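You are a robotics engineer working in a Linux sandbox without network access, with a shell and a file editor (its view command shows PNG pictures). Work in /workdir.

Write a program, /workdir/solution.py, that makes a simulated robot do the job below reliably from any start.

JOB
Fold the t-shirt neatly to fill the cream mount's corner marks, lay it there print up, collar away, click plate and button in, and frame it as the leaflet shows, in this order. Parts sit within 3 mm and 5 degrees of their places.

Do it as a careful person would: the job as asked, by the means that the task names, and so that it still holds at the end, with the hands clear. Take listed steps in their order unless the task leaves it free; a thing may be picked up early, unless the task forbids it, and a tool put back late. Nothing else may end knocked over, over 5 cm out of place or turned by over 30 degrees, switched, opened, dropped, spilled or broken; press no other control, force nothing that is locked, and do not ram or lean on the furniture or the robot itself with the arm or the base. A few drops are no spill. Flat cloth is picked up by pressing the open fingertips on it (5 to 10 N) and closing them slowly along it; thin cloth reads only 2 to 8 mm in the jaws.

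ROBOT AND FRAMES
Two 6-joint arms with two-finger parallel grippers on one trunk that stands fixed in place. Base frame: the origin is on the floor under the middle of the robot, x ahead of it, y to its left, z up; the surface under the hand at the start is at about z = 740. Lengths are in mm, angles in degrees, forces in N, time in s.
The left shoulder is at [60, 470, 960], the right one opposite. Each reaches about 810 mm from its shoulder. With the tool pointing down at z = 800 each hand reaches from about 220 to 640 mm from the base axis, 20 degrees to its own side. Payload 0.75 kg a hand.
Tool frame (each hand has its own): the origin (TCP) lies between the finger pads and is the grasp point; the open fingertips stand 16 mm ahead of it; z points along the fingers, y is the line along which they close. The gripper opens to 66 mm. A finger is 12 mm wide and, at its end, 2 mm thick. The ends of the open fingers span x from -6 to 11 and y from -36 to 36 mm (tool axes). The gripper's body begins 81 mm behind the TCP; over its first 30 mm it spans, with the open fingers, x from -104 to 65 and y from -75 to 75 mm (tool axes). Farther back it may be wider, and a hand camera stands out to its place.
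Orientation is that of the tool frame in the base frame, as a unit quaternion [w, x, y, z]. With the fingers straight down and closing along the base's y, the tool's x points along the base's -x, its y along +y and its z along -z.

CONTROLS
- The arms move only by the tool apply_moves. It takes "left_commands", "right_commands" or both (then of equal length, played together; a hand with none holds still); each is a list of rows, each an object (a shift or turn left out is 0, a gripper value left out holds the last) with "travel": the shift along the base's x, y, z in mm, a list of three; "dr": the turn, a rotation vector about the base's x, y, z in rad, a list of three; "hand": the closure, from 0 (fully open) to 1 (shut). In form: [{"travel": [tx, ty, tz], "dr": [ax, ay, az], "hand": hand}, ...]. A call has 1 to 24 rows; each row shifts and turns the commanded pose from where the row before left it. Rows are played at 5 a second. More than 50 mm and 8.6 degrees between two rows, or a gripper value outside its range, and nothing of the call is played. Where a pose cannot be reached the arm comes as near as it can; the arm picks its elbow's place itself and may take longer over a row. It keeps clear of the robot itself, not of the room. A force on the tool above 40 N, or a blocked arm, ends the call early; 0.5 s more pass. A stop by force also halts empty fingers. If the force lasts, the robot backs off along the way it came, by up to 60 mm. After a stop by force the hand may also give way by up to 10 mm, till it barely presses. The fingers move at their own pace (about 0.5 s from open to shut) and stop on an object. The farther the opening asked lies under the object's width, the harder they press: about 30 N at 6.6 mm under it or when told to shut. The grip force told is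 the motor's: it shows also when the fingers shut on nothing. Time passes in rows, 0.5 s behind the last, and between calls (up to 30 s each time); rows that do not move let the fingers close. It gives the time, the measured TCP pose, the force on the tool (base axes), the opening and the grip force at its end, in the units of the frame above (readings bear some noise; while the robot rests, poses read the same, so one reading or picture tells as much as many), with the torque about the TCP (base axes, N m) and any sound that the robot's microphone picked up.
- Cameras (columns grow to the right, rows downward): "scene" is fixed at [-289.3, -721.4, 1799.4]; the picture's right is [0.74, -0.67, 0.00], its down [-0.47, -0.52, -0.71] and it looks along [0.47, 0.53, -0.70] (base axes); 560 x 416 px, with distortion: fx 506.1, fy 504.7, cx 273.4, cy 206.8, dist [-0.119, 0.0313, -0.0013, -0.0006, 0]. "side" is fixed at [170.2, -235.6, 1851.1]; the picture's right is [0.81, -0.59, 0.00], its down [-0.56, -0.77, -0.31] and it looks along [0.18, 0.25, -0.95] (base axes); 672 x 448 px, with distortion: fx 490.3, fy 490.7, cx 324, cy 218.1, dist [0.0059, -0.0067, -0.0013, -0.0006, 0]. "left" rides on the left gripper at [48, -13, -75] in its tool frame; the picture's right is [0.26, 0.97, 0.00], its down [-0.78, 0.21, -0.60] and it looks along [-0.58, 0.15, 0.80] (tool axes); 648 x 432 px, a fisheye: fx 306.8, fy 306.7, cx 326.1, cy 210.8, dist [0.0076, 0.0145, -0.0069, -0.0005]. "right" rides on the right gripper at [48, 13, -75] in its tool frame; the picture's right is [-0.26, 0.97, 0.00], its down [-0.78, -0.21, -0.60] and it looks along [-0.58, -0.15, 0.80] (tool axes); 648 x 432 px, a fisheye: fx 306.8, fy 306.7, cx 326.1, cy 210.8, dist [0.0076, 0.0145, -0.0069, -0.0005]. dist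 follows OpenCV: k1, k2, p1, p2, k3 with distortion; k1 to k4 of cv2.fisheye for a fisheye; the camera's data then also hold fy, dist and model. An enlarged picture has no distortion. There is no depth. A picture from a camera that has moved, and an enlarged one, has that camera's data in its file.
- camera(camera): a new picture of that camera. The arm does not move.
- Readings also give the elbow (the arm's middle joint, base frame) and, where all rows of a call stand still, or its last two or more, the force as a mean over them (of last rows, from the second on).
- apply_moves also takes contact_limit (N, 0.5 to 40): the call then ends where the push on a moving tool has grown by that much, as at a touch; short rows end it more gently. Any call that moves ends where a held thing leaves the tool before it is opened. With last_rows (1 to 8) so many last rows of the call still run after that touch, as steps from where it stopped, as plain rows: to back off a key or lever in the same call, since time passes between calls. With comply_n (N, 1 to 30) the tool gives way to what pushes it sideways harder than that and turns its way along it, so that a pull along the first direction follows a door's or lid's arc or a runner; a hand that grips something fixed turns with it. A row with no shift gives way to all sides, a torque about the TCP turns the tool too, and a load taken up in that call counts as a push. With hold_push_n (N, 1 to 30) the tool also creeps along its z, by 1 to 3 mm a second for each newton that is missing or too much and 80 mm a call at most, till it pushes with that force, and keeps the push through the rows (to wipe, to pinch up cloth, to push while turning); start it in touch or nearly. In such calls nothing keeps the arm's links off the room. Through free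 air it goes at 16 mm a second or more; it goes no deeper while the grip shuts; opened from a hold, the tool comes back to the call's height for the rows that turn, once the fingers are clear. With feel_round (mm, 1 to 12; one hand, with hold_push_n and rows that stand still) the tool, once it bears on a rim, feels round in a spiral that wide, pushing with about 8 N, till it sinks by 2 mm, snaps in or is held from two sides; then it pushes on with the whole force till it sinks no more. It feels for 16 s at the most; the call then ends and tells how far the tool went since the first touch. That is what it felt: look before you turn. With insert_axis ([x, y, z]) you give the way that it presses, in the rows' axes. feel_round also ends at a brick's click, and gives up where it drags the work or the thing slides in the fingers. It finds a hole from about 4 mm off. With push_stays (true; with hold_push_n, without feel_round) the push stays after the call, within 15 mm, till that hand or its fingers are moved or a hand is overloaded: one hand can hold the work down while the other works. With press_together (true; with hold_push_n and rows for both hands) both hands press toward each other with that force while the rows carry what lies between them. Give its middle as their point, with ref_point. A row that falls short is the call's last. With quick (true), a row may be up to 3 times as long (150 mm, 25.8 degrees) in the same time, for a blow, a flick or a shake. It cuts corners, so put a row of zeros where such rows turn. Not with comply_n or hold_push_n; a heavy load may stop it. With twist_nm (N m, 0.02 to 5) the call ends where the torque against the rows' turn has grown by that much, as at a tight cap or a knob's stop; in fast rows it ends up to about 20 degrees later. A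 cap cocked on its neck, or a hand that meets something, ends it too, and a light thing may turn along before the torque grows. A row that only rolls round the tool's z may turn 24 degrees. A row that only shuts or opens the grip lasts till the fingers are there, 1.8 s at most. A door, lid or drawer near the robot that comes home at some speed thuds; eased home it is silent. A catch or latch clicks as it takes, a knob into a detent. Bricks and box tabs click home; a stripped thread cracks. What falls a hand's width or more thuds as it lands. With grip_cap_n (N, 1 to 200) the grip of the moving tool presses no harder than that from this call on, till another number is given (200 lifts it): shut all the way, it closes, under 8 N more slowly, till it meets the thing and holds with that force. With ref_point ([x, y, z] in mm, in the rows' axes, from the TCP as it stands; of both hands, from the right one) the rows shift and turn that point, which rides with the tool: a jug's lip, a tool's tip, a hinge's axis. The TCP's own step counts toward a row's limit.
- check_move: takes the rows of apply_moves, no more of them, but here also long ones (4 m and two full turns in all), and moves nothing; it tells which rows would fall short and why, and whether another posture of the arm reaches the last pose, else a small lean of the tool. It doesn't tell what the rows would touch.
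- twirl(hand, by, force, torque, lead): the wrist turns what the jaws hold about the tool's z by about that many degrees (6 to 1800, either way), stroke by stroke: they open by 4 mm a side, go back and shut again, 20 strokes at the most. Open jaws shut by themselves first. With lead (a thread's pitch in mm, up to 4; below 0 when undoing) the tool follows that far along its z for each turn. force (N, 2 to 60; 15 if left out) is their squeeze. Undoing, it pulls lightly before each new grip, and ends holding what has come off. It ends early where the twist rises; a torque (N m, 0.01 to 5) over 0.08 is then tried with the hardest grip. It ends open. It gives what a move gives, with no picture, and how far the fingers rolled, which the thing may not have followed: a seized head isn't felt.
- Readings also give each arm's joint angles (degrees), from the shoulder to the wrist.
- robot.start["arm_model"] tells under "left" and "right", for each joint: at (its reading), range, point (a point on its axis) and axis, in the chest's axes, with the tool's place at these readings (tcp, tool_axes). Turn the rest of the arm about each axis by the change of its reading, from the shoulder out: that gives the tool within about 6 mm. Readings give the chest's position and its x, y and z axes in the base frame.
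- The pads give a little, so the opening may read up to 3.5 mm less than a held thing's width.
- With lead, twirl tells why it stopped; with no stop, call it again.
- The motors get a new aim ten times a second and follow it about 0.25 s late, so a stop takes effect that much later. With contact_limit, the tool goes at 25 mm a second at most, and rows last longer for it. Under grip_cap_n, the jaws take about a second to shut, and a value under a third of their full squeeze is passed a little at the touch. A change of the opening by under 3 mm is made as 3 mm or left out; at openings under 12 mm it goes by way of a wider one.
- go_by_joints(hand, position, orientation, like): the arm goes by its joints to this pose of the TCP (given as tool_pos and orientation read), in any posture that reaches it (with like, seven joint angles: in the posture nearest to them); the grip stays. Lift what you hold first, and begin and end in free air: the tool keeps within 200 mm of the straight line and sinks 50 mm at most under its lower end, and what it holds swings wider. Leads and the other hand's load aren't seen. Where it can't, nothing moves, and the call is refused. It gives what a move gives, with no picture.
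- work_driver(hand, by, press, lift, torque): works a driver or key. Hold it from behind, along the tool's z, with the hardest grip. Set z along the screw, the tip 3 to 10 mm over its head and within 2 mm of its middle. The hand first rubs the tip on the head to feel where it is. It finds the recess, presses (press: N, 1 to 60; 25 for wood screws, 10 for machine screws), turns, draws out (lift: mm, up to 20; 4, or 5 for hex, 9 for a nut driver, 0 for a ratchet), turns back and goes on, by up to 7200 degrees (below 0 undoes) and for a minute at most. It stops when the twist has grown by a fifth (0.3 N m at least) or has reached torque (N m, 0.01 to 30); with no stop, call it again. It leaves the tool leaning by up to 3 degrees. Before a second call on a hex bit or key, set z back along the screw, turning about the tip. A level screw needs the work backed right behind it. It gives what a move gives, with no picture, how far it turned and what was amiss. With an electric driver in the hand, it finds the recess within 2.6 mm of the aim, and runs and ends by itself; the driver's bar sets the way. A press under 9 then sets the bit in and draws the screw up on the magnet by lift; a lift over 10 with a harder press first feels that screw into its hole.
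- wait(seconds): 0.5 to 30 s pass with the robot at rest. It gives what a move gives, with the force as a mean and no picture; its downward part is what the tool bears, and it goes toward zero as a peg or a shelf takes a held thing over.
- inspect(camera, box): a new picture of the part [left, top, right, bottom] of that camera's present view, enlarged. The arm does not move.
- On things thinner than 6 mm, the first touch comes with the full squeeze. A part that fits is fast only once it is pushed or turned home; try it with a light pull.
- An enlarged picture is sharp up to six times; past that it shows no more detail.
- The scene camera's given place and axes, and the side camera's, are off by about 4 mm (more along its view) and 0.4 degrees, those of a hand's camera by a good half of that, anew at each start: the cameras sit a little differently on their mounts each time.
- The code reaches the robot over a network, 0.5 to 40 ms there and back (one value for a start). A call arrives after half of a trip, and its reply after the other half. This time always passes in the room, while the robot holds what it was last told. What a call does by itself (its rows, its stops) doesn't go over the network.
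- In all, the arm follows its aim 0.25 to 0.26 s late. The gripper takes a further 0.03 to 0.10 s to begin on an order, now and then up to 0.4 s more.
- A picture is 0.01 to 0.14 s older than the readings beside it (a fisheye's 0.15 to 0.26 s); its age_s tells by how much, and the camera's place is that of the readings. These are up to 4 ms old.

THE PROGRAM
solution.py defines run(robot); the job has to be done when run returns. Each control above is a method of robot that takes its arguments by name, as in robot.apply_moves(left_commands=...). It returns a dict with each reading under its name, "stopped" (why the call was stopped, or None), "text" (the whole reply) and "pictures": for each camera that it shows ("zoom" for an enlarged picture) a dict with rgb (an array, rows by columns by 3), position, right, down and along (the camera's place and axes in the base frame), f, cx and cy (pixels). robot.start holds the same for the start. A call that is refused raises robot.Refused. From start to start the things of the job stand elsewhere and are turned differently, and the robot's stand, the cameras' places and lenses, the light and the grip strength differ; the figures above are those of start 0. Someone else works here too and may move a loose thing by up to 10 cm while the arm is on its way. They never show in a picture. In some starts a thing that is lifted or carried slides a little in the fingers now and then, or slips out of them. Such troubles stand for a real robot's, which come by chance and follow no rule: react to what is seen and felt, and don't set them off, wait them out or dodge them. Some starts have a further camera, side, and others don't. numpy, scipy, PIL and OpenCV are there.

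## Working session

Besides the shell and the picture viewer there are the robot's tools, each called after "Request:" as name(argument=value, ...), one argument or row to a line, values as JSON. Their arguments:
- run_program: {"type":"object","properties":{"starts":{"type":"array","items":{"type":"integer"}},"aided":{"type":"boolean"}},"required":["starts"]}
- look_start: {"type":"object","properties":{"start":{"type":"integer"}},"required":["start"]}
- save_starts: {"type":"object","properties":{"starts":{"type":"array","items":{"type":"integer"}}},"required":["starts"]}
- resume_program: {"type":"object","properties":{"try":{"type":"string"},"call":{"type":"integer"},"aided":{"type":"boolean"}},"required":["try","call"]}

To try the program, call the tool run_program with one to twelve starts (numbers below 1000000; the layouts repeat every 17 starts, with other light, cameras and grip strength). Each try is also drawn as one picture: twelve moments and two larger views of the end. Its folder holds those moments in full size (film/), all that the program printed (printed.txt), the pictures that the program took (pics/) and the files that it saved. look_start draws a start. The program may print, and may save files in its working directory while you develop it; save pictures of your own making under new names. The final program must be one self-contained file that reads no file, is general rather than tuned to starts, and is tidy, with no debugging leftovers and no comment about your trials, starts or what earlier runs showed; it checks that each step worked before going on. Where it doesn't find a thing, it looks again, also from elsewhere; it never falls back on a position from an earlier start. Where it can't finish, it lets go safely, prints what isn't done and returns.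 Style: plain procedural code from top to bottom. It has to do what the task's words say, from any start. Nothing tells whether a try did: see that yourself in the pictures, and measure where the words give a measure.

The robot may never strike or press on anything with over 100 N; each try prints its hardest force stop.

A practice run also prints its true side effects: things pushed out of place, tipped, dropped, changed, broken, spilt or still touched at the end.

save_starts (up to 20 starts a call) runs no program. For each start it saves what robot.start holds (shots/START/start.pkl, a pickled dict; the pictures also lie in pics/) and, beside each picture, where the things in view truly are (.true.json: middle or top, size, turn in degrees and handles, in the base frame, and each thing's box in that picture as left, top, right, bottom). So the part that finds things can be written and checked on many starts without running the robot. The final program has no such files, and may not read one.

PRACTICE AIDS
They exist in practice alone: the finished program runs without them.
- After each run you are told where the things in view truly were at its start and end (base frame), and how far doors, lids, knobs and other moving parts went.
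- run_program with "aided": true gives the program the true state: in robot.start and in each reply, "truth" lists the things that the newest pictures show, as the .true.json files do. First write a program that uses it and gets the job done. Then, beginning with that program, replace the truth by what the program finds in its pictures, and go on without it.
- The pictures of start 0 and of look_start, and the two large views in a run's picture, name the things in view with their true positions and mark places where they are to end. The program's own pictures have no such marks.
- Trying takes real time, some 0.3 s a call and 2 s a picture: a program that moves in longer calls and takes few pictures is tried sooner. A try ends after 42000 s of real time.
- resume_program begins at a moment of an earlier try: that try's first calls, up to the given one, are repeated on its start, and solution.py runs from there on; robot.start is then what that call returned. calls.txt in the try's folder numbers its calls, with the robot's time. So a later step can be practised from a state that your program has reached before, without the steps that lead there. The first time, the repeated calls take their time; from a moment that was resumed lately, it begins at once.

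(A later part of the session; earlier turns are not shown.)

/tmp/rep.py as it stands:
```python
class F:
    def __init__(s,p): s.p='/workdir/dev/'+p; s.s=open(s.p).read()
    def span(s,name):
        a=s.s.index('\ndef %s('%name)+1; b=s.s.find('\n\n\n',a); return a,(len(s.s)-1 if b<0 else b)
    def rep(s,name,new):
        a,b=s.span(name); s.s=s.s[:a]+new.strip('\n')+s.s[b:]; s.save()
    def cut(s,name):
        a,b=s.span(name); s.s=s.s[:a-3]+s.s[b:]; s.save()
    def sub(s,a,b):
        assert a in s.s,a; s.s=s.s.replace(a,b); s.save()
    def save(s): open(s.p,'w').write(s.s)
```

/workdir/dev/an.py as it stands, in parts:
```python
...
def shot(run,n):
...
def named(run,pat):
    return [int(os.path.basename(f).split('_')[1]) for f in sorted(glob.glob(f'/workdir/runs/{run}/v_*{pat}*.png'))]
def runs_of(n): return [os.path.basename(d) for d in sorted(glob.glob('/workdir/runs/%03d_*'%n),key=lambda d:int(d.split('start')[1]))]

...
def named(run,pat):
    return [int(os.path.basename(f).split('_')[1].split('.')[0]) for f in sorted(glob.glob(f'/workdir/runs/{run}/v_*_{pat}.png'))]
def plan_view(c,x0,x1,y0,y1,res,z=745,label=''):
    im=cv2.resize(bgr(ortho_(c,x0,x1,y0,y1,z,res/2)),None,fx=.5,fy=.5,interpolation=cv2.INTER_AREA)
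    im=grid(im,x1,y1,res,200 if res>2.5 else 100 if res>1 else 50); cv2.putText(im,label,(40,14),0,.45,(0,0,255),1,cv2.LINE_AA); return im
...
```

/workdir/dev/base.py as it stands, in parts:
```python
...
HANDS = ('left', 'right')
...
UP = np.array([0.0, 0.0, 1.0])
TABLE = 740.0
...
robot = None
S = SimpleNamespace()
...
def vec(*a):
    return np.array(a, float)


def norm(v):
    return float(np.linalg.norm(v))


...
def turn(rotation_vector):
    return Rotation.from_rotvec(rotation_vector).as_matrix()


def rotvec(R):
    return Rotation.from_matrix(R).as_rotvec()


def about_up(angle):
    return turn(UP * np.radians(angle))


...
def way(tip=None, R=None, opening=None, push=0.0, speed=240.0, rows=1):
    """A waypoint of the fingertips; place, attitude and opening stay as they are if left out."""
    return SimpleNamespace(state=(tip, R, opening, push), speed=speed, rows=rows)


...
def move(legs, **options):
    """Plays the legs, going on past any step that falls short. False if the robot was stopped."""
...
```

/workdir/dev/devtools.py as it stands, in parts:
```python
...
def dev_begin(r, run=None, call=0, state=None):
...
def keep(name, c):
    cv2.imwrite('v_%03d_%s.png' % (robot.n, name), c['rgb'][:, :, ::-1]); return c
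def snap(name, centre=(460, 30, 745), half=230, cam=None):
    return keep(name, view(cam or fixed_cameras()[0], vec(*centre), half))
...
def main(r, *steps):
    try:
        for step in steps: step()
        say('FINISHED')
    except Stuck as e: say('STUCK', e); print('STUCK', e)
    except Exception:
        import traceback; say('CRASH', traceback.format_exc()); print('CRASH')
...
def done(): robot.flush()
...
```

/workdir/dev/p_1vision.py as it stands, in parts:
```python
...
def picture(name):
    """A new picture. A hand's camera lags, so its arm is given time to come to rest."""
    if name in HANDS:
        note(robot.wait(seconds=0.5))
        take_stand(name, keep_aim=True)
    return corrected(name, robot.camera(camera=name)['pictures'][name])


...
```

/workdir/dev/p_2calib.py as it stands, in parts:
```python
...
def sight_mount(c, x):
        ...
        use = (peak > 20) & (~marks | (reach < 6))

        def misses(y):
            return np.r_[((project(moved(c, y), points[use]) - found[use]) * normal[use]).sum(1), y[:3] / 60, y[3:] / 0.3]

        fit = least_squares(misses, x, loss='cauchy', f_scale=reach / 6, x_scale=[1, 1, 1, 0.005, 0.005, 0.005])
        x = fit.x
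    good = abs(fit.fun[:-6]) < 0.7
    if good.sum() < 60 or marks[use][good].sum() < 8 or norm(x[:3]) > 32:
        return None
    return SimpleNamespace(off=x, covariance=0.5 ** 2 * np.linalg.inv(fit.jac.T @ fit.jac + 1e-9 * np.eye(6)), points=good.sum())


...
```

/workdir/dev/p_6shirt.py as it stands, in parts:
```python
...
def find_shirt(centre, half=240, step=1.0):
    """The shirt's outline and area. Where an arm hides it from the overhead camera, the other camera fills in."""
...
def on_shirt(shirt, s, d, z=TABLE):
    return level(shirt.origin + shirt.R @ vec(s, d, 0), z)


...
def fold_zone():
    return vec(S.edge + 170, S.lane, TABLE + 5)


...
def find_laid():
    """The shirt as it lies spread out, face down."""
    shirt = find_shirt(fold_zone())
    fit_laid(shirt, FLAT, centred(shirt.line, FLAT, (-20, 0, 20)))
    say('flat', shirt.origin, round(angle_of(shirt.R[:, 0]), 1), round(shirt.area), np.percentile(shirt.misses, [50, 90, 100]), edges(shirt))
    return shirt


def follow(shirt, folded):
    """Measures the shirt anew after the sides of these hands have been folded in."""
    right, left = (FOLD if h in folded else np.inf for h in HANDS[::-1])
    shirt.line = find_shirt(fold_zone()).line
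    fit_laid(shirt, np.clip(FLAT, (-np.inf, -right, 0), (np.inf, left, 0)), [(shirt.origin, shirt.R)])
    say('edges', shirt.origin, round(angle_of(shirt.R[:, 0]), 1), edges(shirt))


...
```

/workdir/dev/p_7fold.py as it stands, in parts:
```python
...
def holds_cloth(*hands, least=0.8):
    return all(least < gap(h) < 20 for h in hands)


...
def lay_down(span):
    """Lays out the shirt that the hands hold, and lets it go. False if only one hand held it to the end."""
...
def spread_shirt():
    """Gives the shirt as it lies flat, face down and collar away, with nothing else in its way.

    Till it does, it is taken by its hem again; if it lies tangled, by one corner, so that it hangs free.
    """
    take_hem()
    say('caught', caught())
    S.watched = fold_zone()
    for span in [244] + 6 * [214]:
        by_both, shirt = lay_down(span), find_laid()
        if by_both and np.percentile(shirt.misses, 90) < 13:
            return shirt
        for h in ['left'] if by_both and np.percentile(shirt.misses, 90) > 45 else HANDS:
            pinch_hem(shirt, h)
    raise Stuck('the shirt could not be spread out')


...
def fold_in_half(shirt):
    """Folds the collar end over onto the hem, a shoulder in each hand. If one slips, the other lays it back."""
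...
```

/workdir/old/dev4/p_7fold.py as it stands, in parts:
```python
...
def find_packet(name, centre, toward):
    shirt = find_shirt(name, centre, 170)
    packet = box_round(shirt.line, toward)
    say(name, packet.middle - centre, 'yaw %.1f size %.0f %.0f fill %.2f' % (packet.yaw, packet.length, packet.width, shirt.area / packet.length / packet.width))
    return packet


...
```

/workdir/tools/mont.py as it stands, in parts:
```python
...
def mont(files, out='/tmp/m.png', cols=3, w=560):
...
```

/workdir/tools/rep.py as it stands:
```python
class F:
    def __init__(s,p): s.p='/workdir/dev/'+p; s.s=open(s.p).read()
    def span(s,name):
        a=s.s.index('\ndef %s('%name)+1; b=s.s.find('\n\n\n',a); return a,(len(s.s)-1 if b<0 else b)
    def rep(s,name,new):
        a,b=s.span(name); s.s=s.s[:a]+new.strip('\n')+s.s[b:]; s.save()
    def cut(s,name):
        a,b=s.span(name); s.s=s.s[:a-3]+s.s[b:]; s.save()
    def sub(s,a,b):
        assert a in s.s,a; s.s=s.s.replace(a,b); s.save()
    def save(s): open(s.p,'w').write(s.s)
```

View /tmp/m.png

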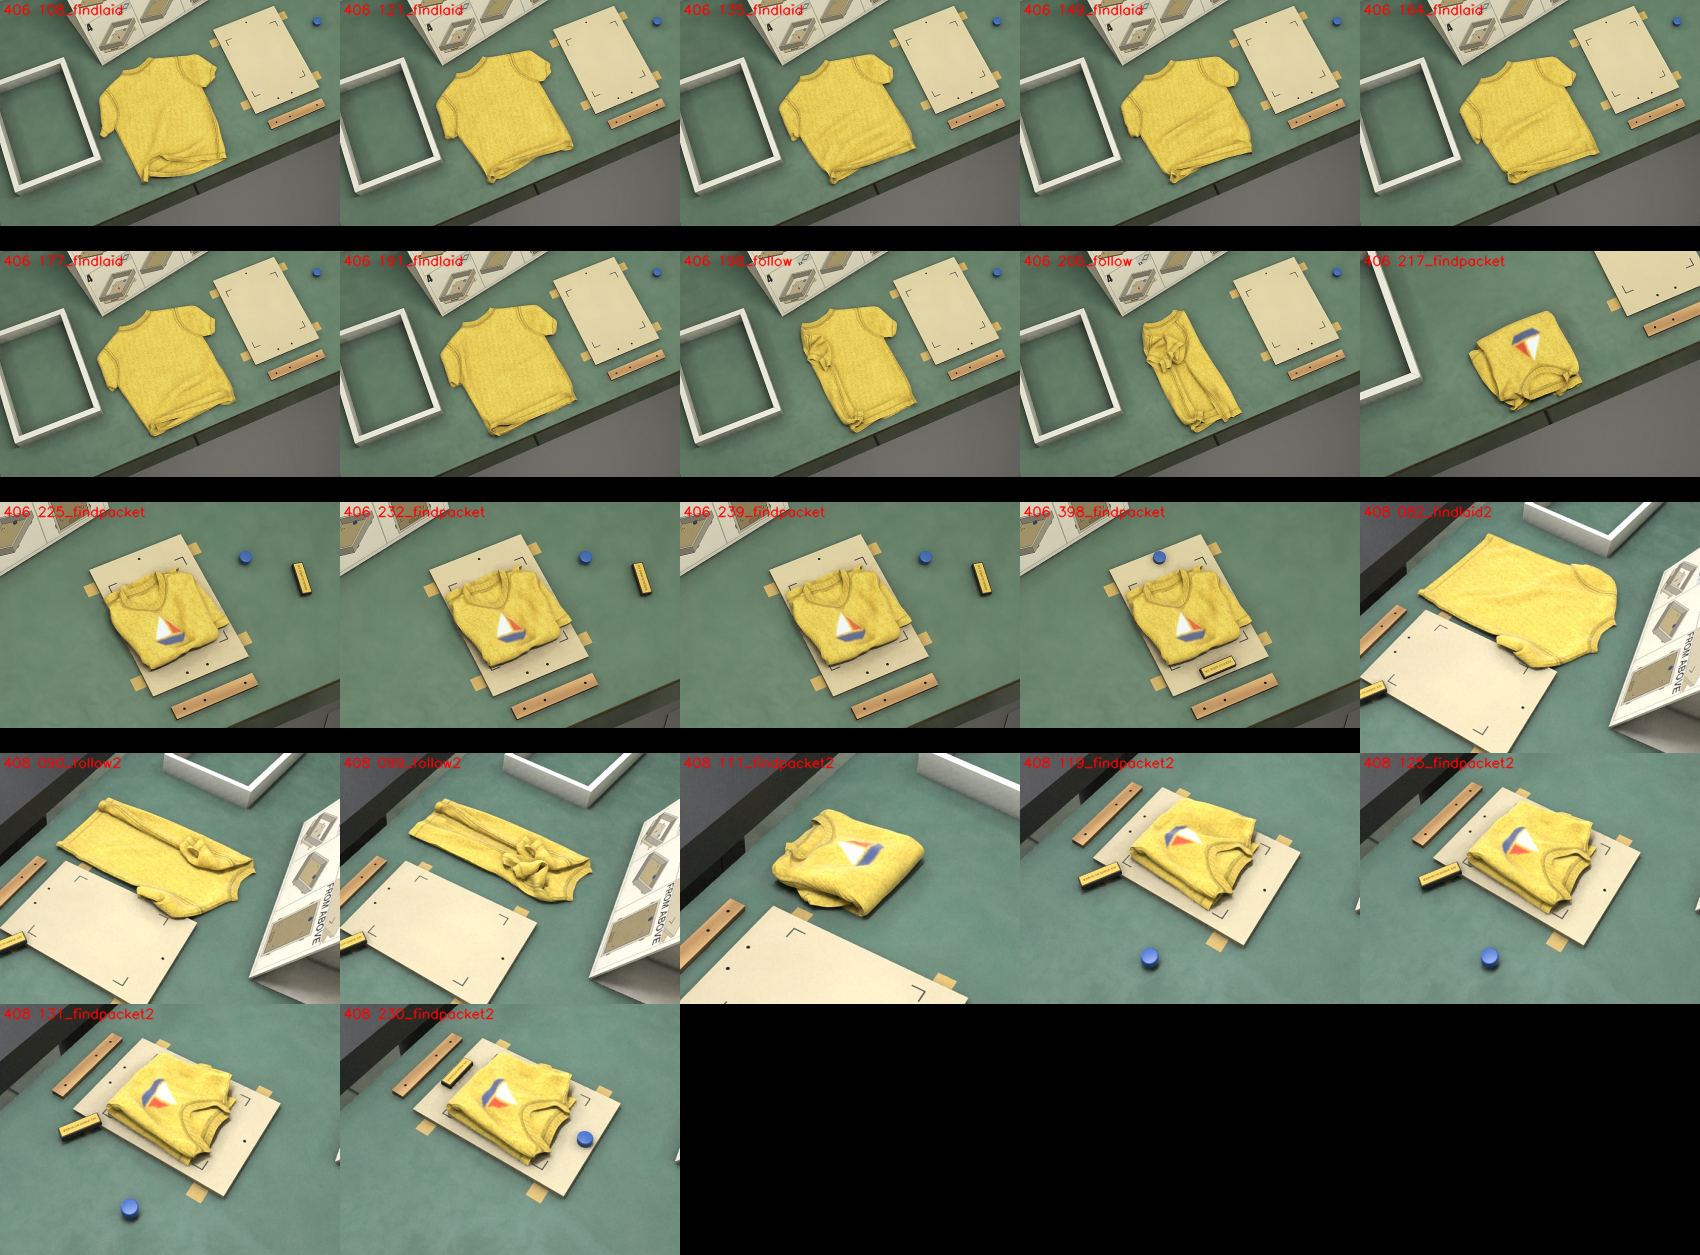

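```bash
cd /workdir && for r in 04[0-9] 05[0-9] 060 069; do for d in runs/${r}_*; do [ -f $d/log.txt ] && { p=$(grep -m1 '^packet' $d/log.txt | sed 's/.*size //'); [ -n "$p" ] && echo -n "${d#runs/}:$(echo $p | awk '{print $2}') "; }; done; done | fold -w 220; echo; cat > /tmp/b.py <<'EOF'
exec(open('/workdir/dev/an.py').read())
ims=[]
for run in runs_of(69)+runs_of(60)[:6]:
    f=named(run,'follow')
    if len(f)<2: continue
    c=shot(run,f[-1]); ims.append(plan_view(c,S.edge+130,S.edge+345,S.lane-110,S.lane+110,0.55,755,run[9:]+' '+c['_name']))
mont(ims,cols=4,w=ims[0].shape[1])
EOF
python3 /tmp/b.py
```

```text
040_start287:175 041_start287:175 042_start287:175 043_start287:175 044_start287:175 045_start289:120 045_start290:152 045_start291:168 045_start292:178 045_start301:150 045_start302:153 045_start304:136 049_start323:195
 049_start324:187 049_start325:170 049_start326:177 049_start327:157 049_start328:173 049_start331:186 049_start332:194 049_start335:161 049_start336:182 049_start337:173 049_start338:172 050_start342:147 050_start343:17
3 050_start346:145 050_start347:137 050_start350:170 050_start351:158 050_start352:157 050_start353:172 058_start357:149 058_start358:154 058_start361:154 058_start362:157 058_start363:170 058_start364:153 058_start365:1
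52 058_start368:151 058_start369:173 058_start371:152 058_start373:157 060_start374:160 060_start375:183 060_start376:151 060_start377:154 060_start378:152 060_start379:154 060_start380:156 060_start381:157 060_start382:
154 060_start384:146 060_start385:156 069_start403:157 069_start404:167 069_start405:155 069_start406:184 069_start407:157 069_start408:193 069_start409:149 069_start411:165 069_start412:145 069_start413:144 
```

View /tmp/m.png

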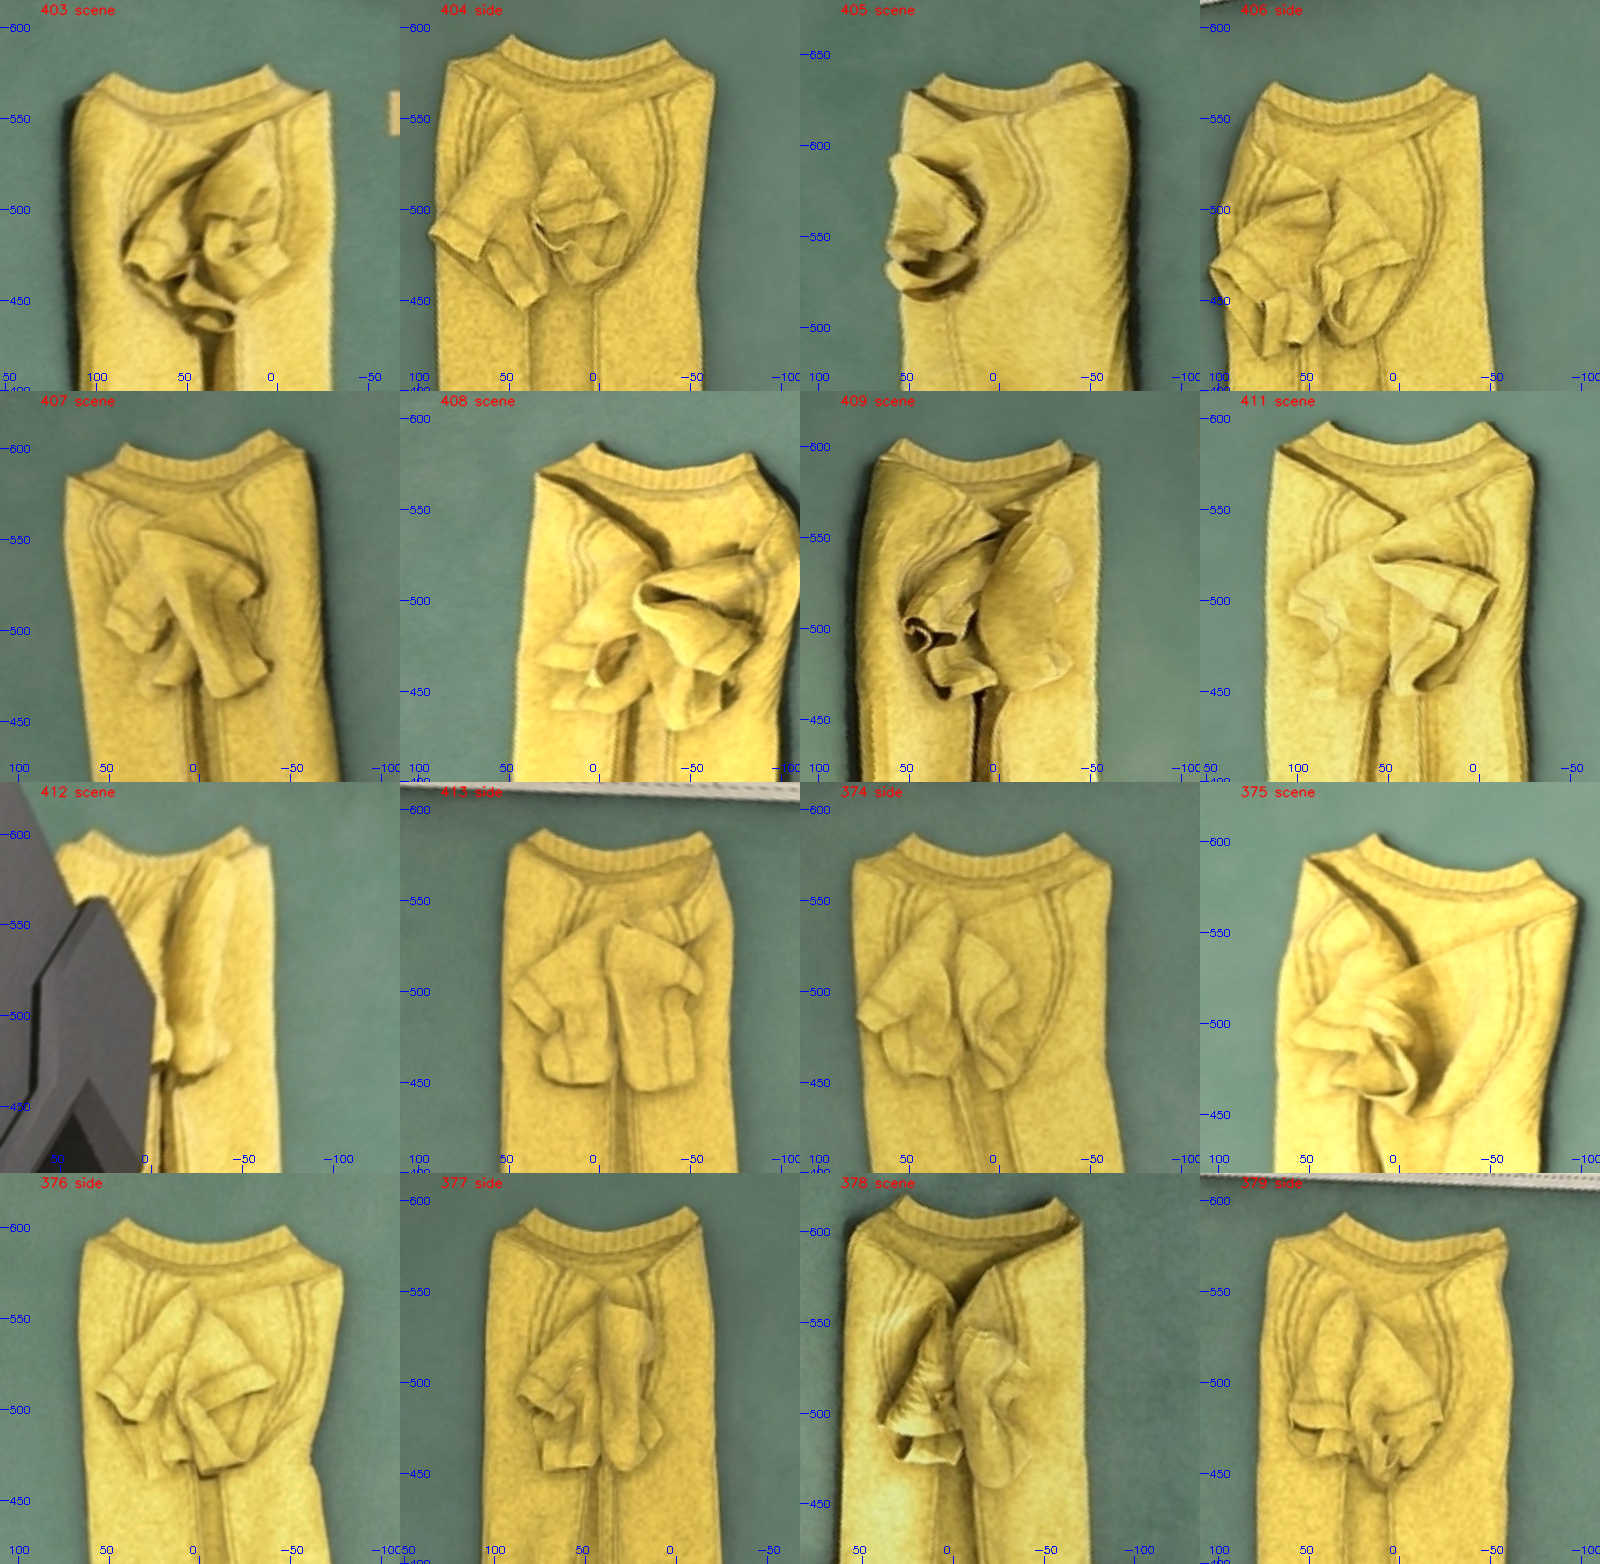

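```bash
cd /workdir && grep -n "^heap\|^caught\|^moved\|^scoop" runs/069_start406/log.txt | sed 's/array//g' | cut -c1-220; grep -n -B5 -A4 -m1 "^pinch" runs/069_start406/log.txt | cut -c1-190; tools/laid 69 findlaid 4 0.95 406; cp /tmp/m.png /tmp/m1.png; tools/v 69 findheap,held 4 420 406; python3 - <<'EOF'
import cv2,numpy as np
a,b=cv2.imread('/tmp/m1.png'),cv2.imread('/tmp/m.png')
w=1700; a=cv2.resize(a,(w,a.shape[0]*w//a.shape[1]),interpolation=cv2.INTER_AREA); b=cv2.resize(b,(w,b.shape[0]*w//b.shape[1]))
cv2.imwrite('/tmp/m.png',np.vstack([b,a]))
EOF
for r in 058 060 069; do for d in runs/${r}_*; do echo "${d#runs/} $(grep '^flat' $d/log.txt | tail -1 | sed 's/.*\] \[\[/[[/') $(grep -m1 '^packet' $d/log.txt | sed 's/.*size //')"; done; done
```

```text
104:heap [405.1 -84.  745. ] 67.3 [-1.8 -0.7 -5. ] [170.8   2.6  -5. ] [1.5 3.4]
107:moved 0
119:scoop 0 [ 0.5  2.1 -1.5] 2.0
122:caught (([-5. , -5. , -1.7]), ([ 47. ,  11. , -68.7]), ([-1.6,  1.6, -5.2]))
107-moved 0
108-#92 apply_moves {'left_commands': 3} real 5.1/254 t=124.8 | l [423, -88, 761] e[1.8, -2.6, 2.6] F[2, -3, 3] g36.0
109-#93 apply_moves {'left_commands': 1} real 8.5/262 t=125.5 | l [420, -83, 753] e[-0.5, 2.8, -5.3] F[10, -14, -3] g36.0
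110-#94 apply_moves {'left_commands': 1} real 11.6/274 t=126.4 | l [423, -86, 759] e[2.0, 0.1, 0.5] F[3, -4, -4] g36.0
111-#95 apply_moves {'left_commands': 10} real 42.0/316 t=128.9 | l [426, -82, 744] e[4.9, 3.2, 0.2] F[-1, 5, 11] g3.8
112:pinch [('left', array([420.8, -85.6, 744.3]), array([4.9, 3.2, 0.2]), 11, 3.8)]
113-#96 apply_moves {'left_commands': 2} real 19.4/335 t=129.9 | l [433, -78, 754] e[-2.7, 1.2, -6.7] F[-2, 1, -5] g3.8
114-#97 apply_moves {'left_commands': 10} real 56.2/391 t=132.4 | l [402, -81, 766] e[-0.7, -0.0, 0.9] F[2, -3, 4] g3.6
115-#98 apply_moves {'right_commands': 17} real 75.1/467 t=136.4 | r [551, -67, 797] e[-4.3, 0.5, -3.9] F[0, 0, 3] g39.6
116-#99 apply_moves {'right_commands': 1} real 12.7/479 t=137.1 | r [558, -69, 802] e[3.0, -0.8, 0.7] F[-18, -9, 2] g39.6
058_start357 [[125, 128, 131, 160, 129], [130, 127, 127, 157, 116]] 178 149 fill 0.88
058_start358 [[128, 122, 125, 154, 131], [130, 127, 125, 157, 114]] 179 154 fill 0.87
058_start361 [[116, 130, 132, 166, 131], [127, 129, 129, 160, 122]] 176 154 fill 0.87
058_start362 [[127, 132, 132, 151, 127], [131, 128, 129, 204, 127]] 183 157 fill 0.88
058_start363 [[128, 128, 137, 161, 117], [130, 130, 129, 161, 123]] 175 170 fill 0.87
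058_start364 [[124, 128, 133, 153, 126], [125, 127, 131, 169, 128]] 176 153 fill 0.89
058_start365 [[129, 130, 132, 149, 116], [125, 129, 128, 162, 129]] 165 152 fill 0.93
058_start366  
058_start368 [[123, 126, 129, 161, 137], [127, 128, 128, 155, 118]] 159 151 fill 0.89
058_start369 [[121, 121, 124, 159, 130], [129, 126, 126, 158, 112]] 175 173 fill 0.87
058_start371 [[122, 129, 131, 167, 127], [131, 130, 126, 158, 105]] 172 152 fill 0.90
058_start373 [[125, 126, 133, 160, 133], [128, 128, 126, 158, 110]] 178 157 fill 0.90
060_start374 [[123, 126, 128, 148, 127], [129, 131, 130, 165, 116]] 171 160 fill 0.89
060_start375 [[138, 123, 123, 163, 113], [127, 127, 130, 193, 111]] 176 183 fill 0.83
060_start376 [[126, 128, 130, 153, 131], [130, 132, 132, 167, 120]] 174 151 fill 0.88
060_start377 [[125, 127, 129, 156, 132], [128, 132, 131, 151, 123]] 166 154 fill 0.92
060_start378 [[124, 125, 126, 150, 108], [126, 131, 138, 169, 122]] 171 152 fill 0.93
060_start379 [[118, 122, 120, 156, 117], [118, 131, 135, 165, 112]] 169 154 fill 0.90
060_start380 [[124, 127, 127, 151, 126], [128, 129, 127, 157, 122]] 168 156 fill 0.90
060_start381 [[127, 130, 125, 144, 123], [132, 133, 137, 185, 125]] 184 157 fill 0.87
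060_start382 [[121, 124, 126, 139, 117], [125, 131, 136, 170, 122]] 169 154 fill 0.88
060_start383 [[-22, 111, 145, 69, 35], [130, 122, 126, 94, 60]] 
060_start384 [[128, 125, 130, 163, 134], [131, 129, 129, 152, 119]] 170 146 fill 0.91
060_start385 [[123, 127, 128, 152, 131], [129, 132, 132, 166, 113]] 164 156 fill 0.93
069_start403 [[118, 126, 130, 158, 131], [124, 129, 126, 164, 110]] 172 157 fill 0.88
069_start404 [[121, 126, 127, 146, 123], [126, 129, 133, 177, 127]] 167 167 fill 0.92
069_start405 [[130, 131, 135, 177, 126], [130, 132, 132, 168, 118]] 175 155 fill 0.89
069_start406 [[115, 120, 148, 141, 93], [120, 131, 163, 172, 110]] 171 184 fill 0.86
069_start407 [[125, 126, 127, 154, 126], [130, 129, 129, 157, 120]] 168 157 fill 0.87
069_start408 [[129, 132, 137, 165, 127], [127, 131, 128, 144, 115]] 172 193 fill 0.84
069_start409 [[121, 128, 130, 155, 125], [121, 127, 131, 159, 125]] 169 149 fill 0.89
069_start410  
069_start411 [[125, 125, 133, 159, 128], [120, 127, 157, 149, 106]] 175 165 fill 0.87
069_start412 [[125, 124, 125, 143, 120], [116, 128, 132, 164, 124]] 176 145 fill 0.88
069_start413 [[115, 128, 130, 147, 129], [122, 129, 131, 159, 112]] 157 144 fill 0.94
069_start414  
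```

View /tmp/m.png

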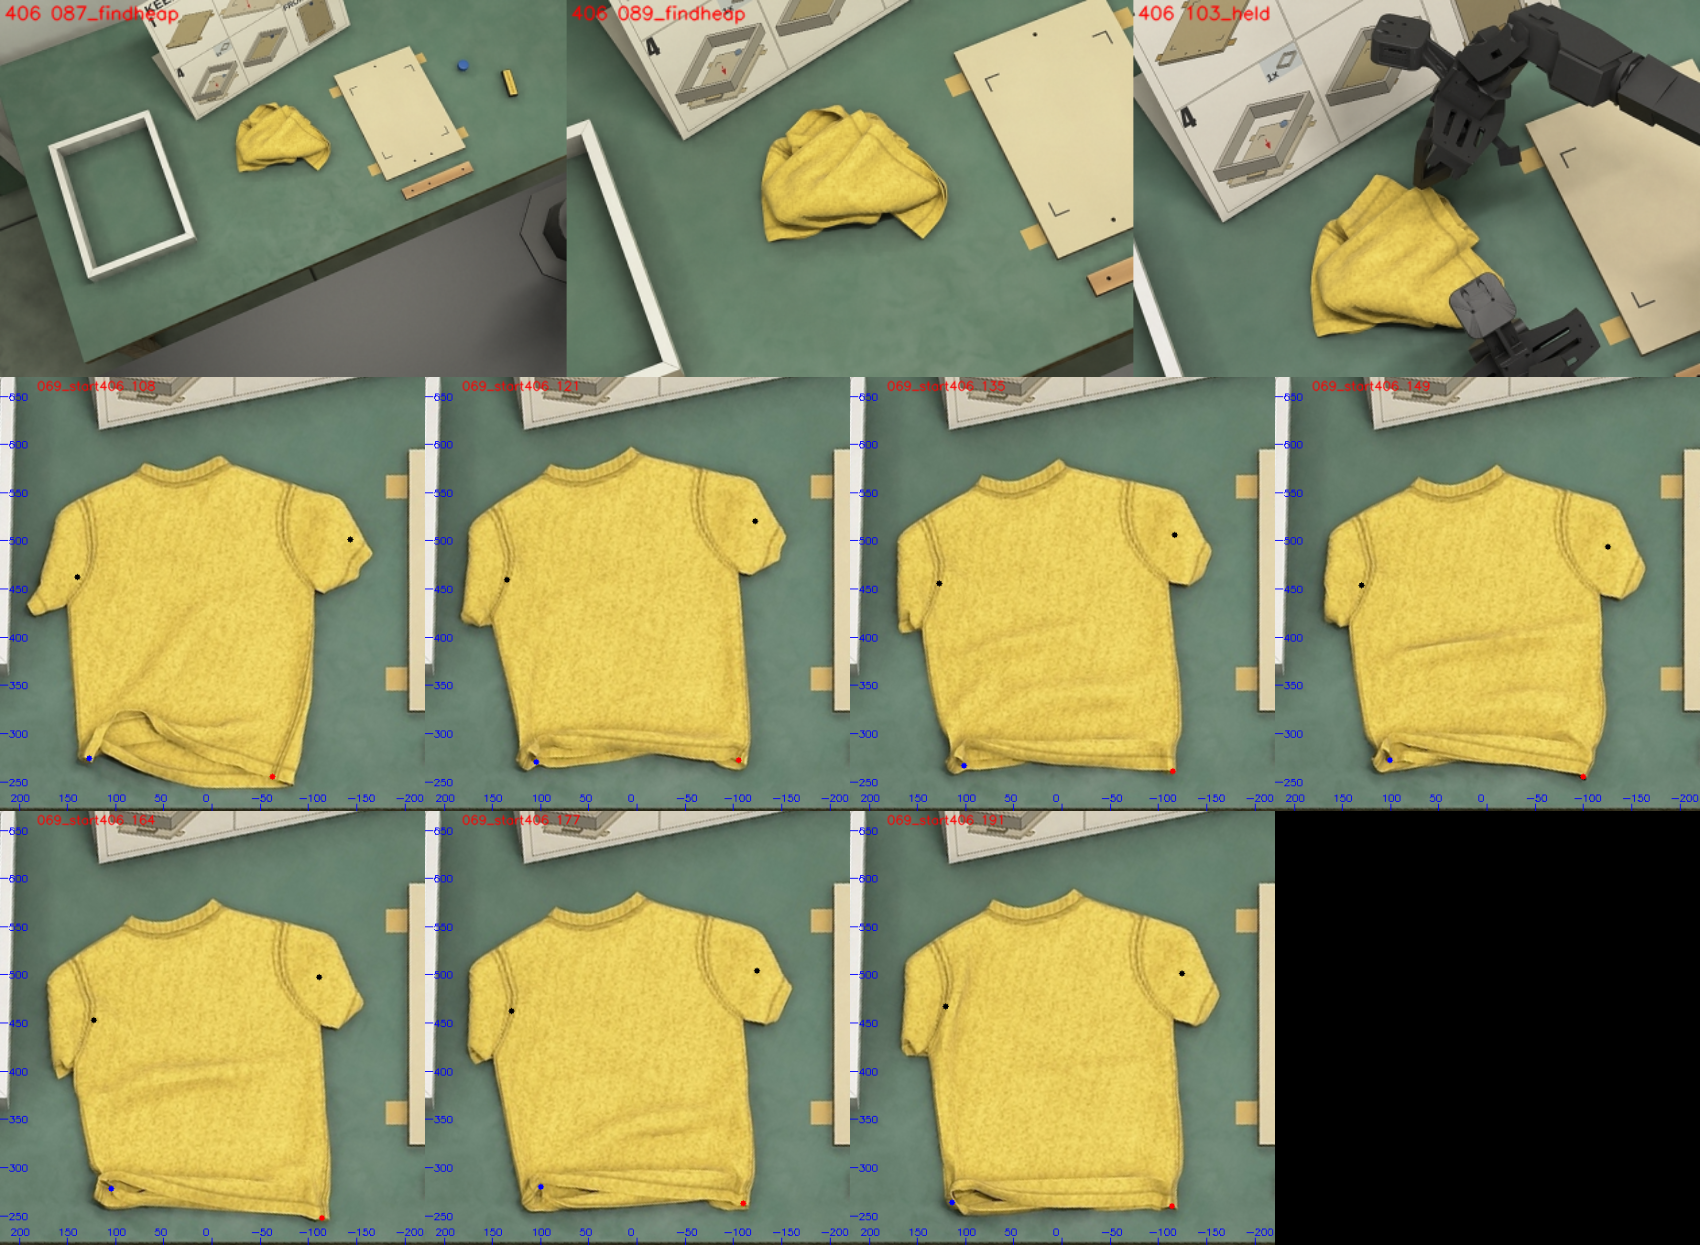

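```bash
cd /workdir && grep "^#99 \|^#100 " runs/069_start408/log.txt | cut -c1-100; grep "^#208 " runs/069_start406/log.txt | cut -c1-100; grep -n -A12 "^half" runs/069_start408/log.txt | cut -c1-220 | sed 's/array//g'; python3 - <<'EOF'
exec(open('/workdir/tools/rep.py').read())
f=F('p_2calib.py')
f.sub("    if good.sum() < 60 or marks[use][good].sum() < 8 or norm(x[:3]) > 32:","    if good.sum() < max(60, 72 - marks[use][good].sum()) or norm(x[:3]) > 32:")
f=F('p_7fold.py')
f.sub("""    for span in [244] + 6 * [214]:
        by_both, shirt = lay_down(span), find_laid()
        if by_both and np.percentile(shirt.misses, 90) < 13:
            return shirt
        for h in ['left'] if by_both and np.percentile(shirt.misses, 90) > 45 else HANDS:
""","""    for attempt in range(7):
        by_both, shirt = lay_down(214 if attempt else 244), find_laid()
        rumpled = np.percentile(shirt.misses, 90)
        if by_both and rumpled < 13 + 3 * attempt:
            return shirt
        for h in ['left'] if by_both and rumpled > 45 else HANDS:
""")
EOF
cat > dev/half.txt <<'EOF'
def look(name):
    for cam in ('scene',): snap(name, vec(S.edge + 130, S.lane, TABLE + 30), 170, cam)
_swing = swing
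def swing(ends, heights, n, speed):
    if n != 10: return _swing(ends, heights, n, speed)
    legs = [{h: way(S.aim[h][0] + s * (tip - S.aim[h][0]) + min((1 - abs(2 * s - 1)) * 125, TOP(s)) * UP,
                    turn(s * rotvec(R @ S.aim[h][1].T)) @ S.aim[h][1], speed=speed) for h, (tip, R) in ends.items()}
            for s in (1 - np.cos(np.linspace(0, np.pi, n + 1)[1:])) / 2]
    if STEPS:
        for part in (legs[:4], legs[4:6], legs[6:7], legs[7:]): move(part); look('half')
    else: move(legs)
    for h in HANDS: keep('half', picture(h))
    return holds_cloth(*ends)
def run(r):
    dev_begin(r, RUN, CALL)
    def f():
        shirt = find_shirt(fold_zone()); shirt.origin, shirt.R = vec(*ORIGIN), about_up(YAW); follow(shirt, HANDS)
        fold_in_half(shirt)
        find_packet(on_shirt(shirt, 85, 0, TABLE + 9), 0); snap('half', on_shirt(shirt, 85, 0, TABLE + 9), 130, 'scene')
        c = robot.inspect(camera='side', box=[0,0,672,448]); 
    main(r,f); done()
EOF
(cat dev/half.txt; echo "RUN,CALL,ORIGIN,YAW='069_start408',99,(237.7,-14.9,745),-1.8; STEPS=False; TOP=lambda s: 50") | tools/b
```

```text
#99 inspect {'camera': 'scene', 'box': [203, 153, 466, 350]} real 0.9/1127
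#100 apply_moves {'left_commands': 19, 'right_commands': 19} real 11.1/1138 t=168.2 | l [550, 32, 76
#208 apply_moves {'left_commands': 1, 'right_commands': 1} real 6.0/3509 t=420.1 | l [541, 81, 760] 
119:half -5 345 0
120-CLOSE 1 row 15
121-#100 apply_moves {'left_commands': 19, 'right_commands': 19} real 11.1/1138 t=168.2 | l [550, 32, 761] e[-3.4, 0.2, -2.7] F[2, -1, 3] g24.9 | r [547, -87, 764] e[-2.5, 0.5, 0.8] F[0, 2, 4] g25.5
122-CLOSE 1 row 0
123-#101 apply_moves {'left_commands': 1, 'right_commands': 1} real 14.4/1153 t=169.0 | l [554, 30, 763] e[-0.0, -1.6, -0.1] F[-16, 12, 3] g24.9 | r [549, -87, 762] e[-0.6, -0.3, -1.5] F[-10, -9, 4] g25.5
124-CLOSE 1 row 0
125-#102 apply_moves {'left_commands': 10, 'right_commands': 10} real 53.2/1206 t=171.6 | l [553, 32, 744] e[-0.8, 0.4, -1.5] F[-7, 4, 10] g4.2 | r [550, -86, 745] e[0.2, 1.2, -1.4] F[-13, -9, 11] g1.7
126-pinch [('left', ([553.6,  31.9, 745.9]), ([-0.8,  0.4, -1.5]), 10, 4.2), ('right', ([549.8, -87.2, 745.9]), ([ 0.2,  1.2, -1.4]), 11, 1.7)]
127-CLOSE 2 row 0
128-#103 apply_moves {'left_commands': 2, 'right_commands': 2} real 20.3/1226 t=172.6 | l [545, 31, 754] e[-0.8, 5.3, -6.7] F[12, -9, -6] g3.6 | r [542, -83, 755] e[-1.2, -4.2, -5.6] F[2, 0, -6] g1.7
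129-CLOSE 6 row 1
130-#104 apply_moves {'right_commands': 2} real 18.4/1245 t=173.6 | r [551, -84, 770] e[4.0, 0.7, 6.4] F[-12, -8, 3] g25.6
131-CLOSE 6 row 0
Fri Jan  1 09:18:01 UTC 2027
```

Request:
resume_program(
  try="069_start408",
  call=99,
  aided=true,
)

```text
start 408: the program ran to its end; ended at 191 s after 20 calls; force stops 0; side effects: none; picture: runs/070_start408/film.png
truly, at the start (base frame, mm): yellow baby t-shirt middle [451.0, 34.0, 763.0], its own corners (two of the hem, then the upper outer ends) [[493.0, -27.0, 775.0], [345.0, 8.0, 742.0], [461.0, 130.0, 741.0], [516.0, -16.0, 767.0]], the middle of its top edge [504.0, -27.0, 742.0], 25% lying open; open box frame middle [418.0, 362.0, 764.0], turned -8.0 degrees; keepsake plate middle [308.0, -364.0, 749.0], turned -121.0 degrees; keepsake button middle [310.0, -100.0, 748.0], turned 101.0 degrees; peg holder middle [233.0, -253.0, 744.0], turned -90.0 degrees; leaflet middle [734.0, 12.0, 873.0], turned -86.0 degrees
truly, at the end (base frame, mm): yellow baby t-shirt middle [317.0, -19.0, 755.0], its own corners (two of the hem, then the upper outer ends) [[233.0, -40.0, 751.0], [236.0, 0.0, 754.0], [342.0, -5.0, 755.0], [350.0, -93.0, 744.0]], the middle of its top edge [236.0, -1.0, 757.0], 26% lying open; open box frame middle [418.0, 362.0, 764.0], turned -8.0 degrees; keepsake plate middle [308.0, -364.0, 749.0], turned -121.0 degrees; keepsake button middle [449.0, -428.0, 749.0], turned 51.0 degrees
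```

```bash
cd /workdir; grep "^pinch\|^packet\|^half\|CLOSE" runs/070_start408/log.txt | sed 's/array//g' | cut -c1-200; tools/v 70 half,follow2,findpacket2 3 560
```

```text
half -4 346 2
CLOSE 0 row 15
CLOSE 0 row 0
CLOSE 0 row 0
pinch [('left', ([553.5,  31.9, 745.9]), ([-1. ,  1.3, -1.3]), 8, 4.0), ('right', ([550.1, -88.2, 745.9]), ([-1.7,  1.2, -1.4]), 11, 1.7)]
CLOSE 0 row 0
CLOSE 7 row 1
CLOSE 7 row 0
CLOSE 2 row 1
pinch [('right', ([547.4, -85.3, 745.9]), ([-2.6,  2.1, -0.9]), 12, 3.0)]
CLOSE 4 row 1
CLOSE 4 row 3
packet [-14.4   2.2  -0. ] yaw -3.2 size 176 188 fill 0.84
```

View /tmp/m.png

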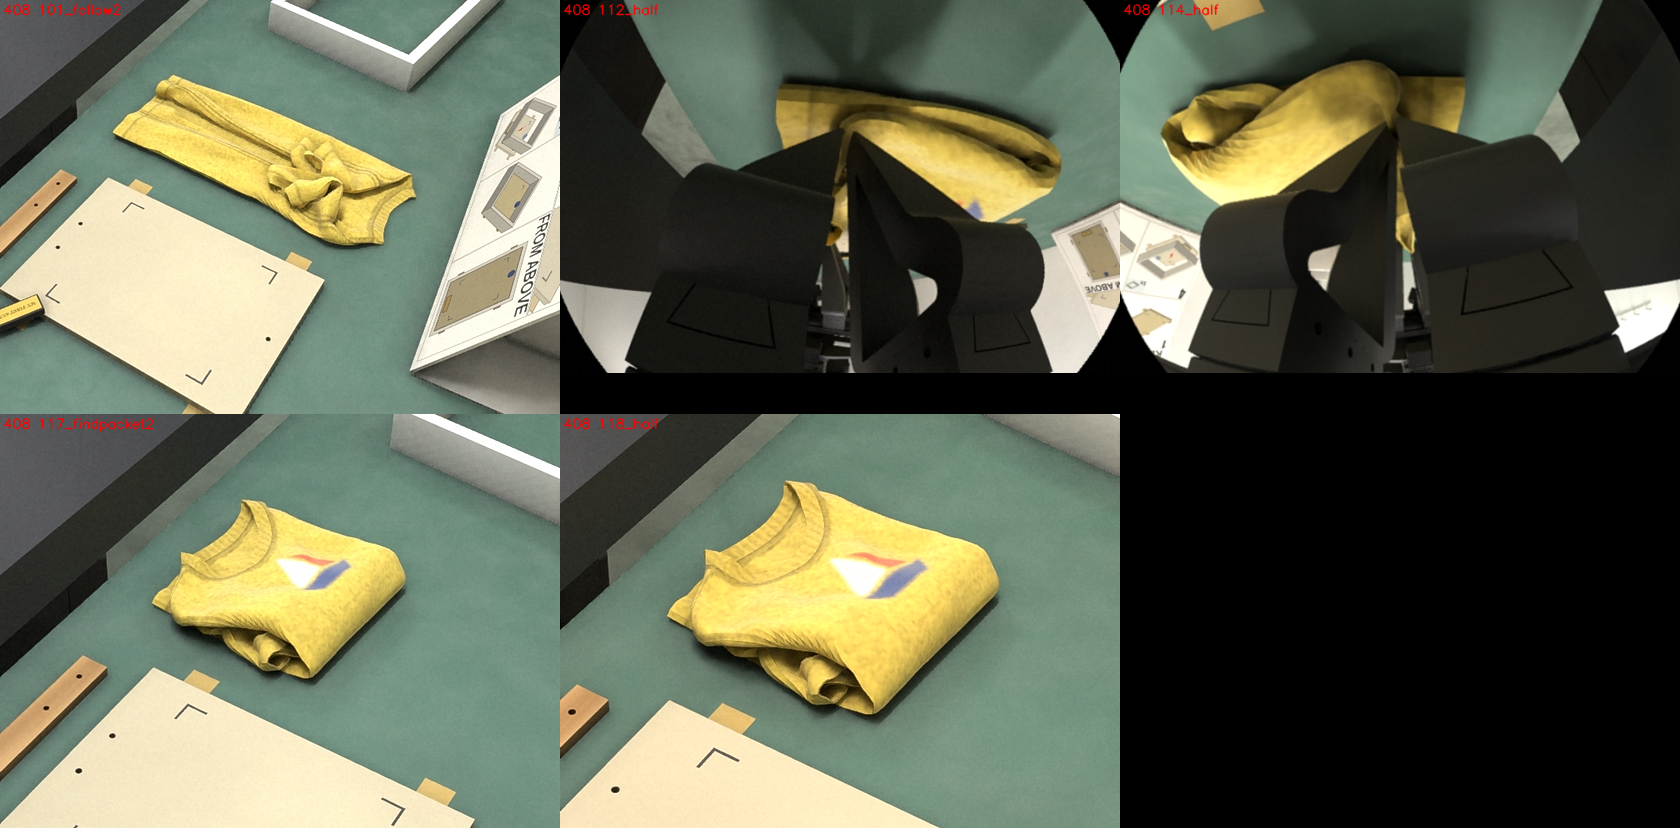

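```bash
cd /workdir && for d in old/dev[2-9] old/dev10; do echo "== $d"; grep -h -A9 "^def fold_sides\|^def fold_side(" $d/*.py | grep -i "sleeve" | cut -c1-200; done; for r in 058 060 069; do for d in runs/${r}_*; do echo "${d#runs/} $(grep -c '^CLOSE [0-5] ' $d/log.txt) $(grep '^edges' $d/log.txt | tail -1 | sed 's/.*\[\[/[[/') $(grep -m1 '^packet' $d/log.txt | sed 's/.*size //')"; done; done; tools/laid 69 findlaid 4 0.95 403,404,407,408,411,412,409 
```

```text
== old/dev2
    """Folds one side in: the hand on that side takes the sleeve, the other one the edge by the hem."""
    yaws = {near: yaw - side * V['sleeve'], far: yaw + side * 80}
== old/dev3
== old/dev4
        s, inset, slack, ahead = V['sleeve']
== old/dev5
    """Folds each side in, the nearer hand at the sleeve and the other at the hem, then mends what still sticks out."""
        sleeve, hem = (V['sleeve'], side_edge(shirt, V['sleeve'], side) - V['in']), (s + 14, d - 11)
            fold_in(shirt, side, {near: sleeve, far: hem}, 0)
== old/dev6
    """Folds each side in, the nearer hand at the sleeve and the other at the hem, then mends what still sticks out."""
        sleeve, hem = (V['sleeve'], side_edge(shirt, V['sleeve'], side) - V['in']), (s + 14, d - 11)
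            fold_in(shirt, side, {near: sleeve, far: hem}, 0)
== old/dev7
    """Folds each side in, the nearer hand at the sleeve and the other at the hem, then mends what still sticks out."""
        sleeve, hem = (V['sleeve'], side_edge(shirt, V['sleeve'], side) - V['in']), (s + 14, d - 11)
            fold_in(shirt, side, {near: sleeve, far: hem}, 0)
== old/dev8
    """Folds each side in, the nearer hand at the sleeve and the other near the hem, as near as the robot's body lets it."""
== old/dev9
    """Folds each side in, the nearer hand at the sleeve and the other near the hem, as near as the robot's body lets it."""
        sleeve = min(widest(shirt, side, 212, 270)[0], 235)
        fold_in(shirt, side, {h: (s, side_edge(shirt, s, side) - 11) for h, s in ((near, sleeve), (far, hem))}, FOLD + 7.5)
== old/dev10
    """Folds each side in, the nearer hand at the sleeve and the other near the hem, as near as the robot's body lets it."""
        sleeve = min(widest(shirt, side, 212, 270)[0], 235)
        fold_in(shirt, side, {h: (s, side_edge(shirt, s, side) - 11) for h, s in ((near, sleeve), (far, hem))}, FOLD + 7.5)
058_start357 5 [[63, 67, 67, 68, 64], [66, 66, 62, 67, 73]] 178 149 fill 0.88
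058_start358 6 [[73, 67, 67, 68, 64], [68, 68, 64, 65, 69]] 179 154 fill 0.87
058_start361 0 [[66, 70, 69, 69, 68], [69, 66, 66, 72, 77]] 176 154 fill 0.87
058_start362 2 [[68, 69, 70, 71, 70], [69, 69, 69, 72, 75]] 183 157 fill 0.88
058_start363 6 [[66, 73, 79, 74, 64], [71, 70, 70, 72, 67]] 175 170 fill 0.87
058_start364 11 [[81, 65, 66, 66, 65], [69, 65, 67, 65, 62]] 176 153 fill 0.89
058_start365 0 [[69, 67, 67, 69, 66], [67, 70, 66, 66, 72]] 165 152 fill 0.93
058_start366 0  
058_start368 7 [[63, 66, 68, 66, 66], [67, 63, 61, 66, 71]] 159 151 fill 0.89
058_start369 1 [[71, 79, 78, 78, 76], [73, 73, 73, 74, 77]] 175 173 fill 0.87
058_start371 2 [[63, 72, 70, 66, 63], [69, 69, 64, 67, 60]] 172 152 fill 0.90
058_start373 1 [[72, 68, 68, 71, 68], [72, 68, 63, 68, 75]] 178 157 fill 0.90
060_start374 0 [[65, 73, 77, 76, 74], [71, 66, 63, 63, 72]] 171 160 fill 0.89
060_start375 2 [[64, 76, 82, 86, 78], [80, 64, 67, 73, 77]] 176 183 fill 0.83
060_start376 2 [[66, 68, 70, 69, 68], [73, 67, 61, 69, 80]] 174 151 fill 0.88
060_start377 2 [[75, 66, 66, 66, 63], [70, 69, 66, 62, 58]] 166 154 fill 0.92
060_start378 2 [[70, 75, 73, 71, 70], [72, 71, 67, 65, 62]] 171 152 fill 0.93
060_start379 6 [[68, 72, 77, 81, 78], [69, 64, 61, 61, 51]] 169 154 fill 0.90
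060_start380 2 [[68, 68, 69, 67, 65], [72, 71, 70, 71, 75]] 168 156 fill 0.90
060_start381 15 [[67, 69, 68, 69, 66], [69, 68, 61, 67, 73]] 184 157 fill 0.87
060_start382 2 [[67, 69, 68, 80, 68], [68, 70, 67, 70, 72]] 169 154 fill 0.88
060_start383 0  
060_start384 5 [[71, 72, 71, 69, 66], [72, 69, 66, 66, 67]] 170 146 fill 0.91
060_start385 6 [[67, 70, 71, 71, 70], [71, 69, 66, 71, 73]] 164 156 fill 0.93
069_start403 6 [[65, 67, 69, 68, 65], [69, 67, 64, 68, 72]] 172 157 fill 0.88
069_start404 2 [[72, 74, 78, 80, 76], [78, 71, 70, 70, 76]] 167 167 fill 0.92
069_start405 4 [[56, 69, 65, 71, 58], [68, 61, 61, 63, 65]] 175 155 fill 0.89
069_start406 2 [[63, 80, 79, 79, 64], [72, 72, 69, 69, 72]] 171 184 fill 0.86
069_start407 2 [[63, 70, 68, 70, 69], [68, 65, 62, 64, 66]] 168 157 fill 0.87
069_start408 7 [[68, 79, 79, 75, 70], [74, 71, 72, 79, 76]] 172 193 fill 0.84
069_start409 6 [[65, 67, 68, 67, 63], [65, 62, 62, 61, 58]] 169 149 fill 0.89
069_start410 0  
069_start411 0 [[64, 74, 75, 73, 69], [74, 69, 71, 73, 77]] 175 165 fill 0.87
069_start412 9 [[69, 68, 67, 64, 63], [69, 64, 64, 60, 61]] 176 145 fill 0.88
069_start413 6 [[67, 68, 64, 63, 61], [69, 68, 65, 65, 63]] 157 144 fill 0.94
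069_start414 0  
```

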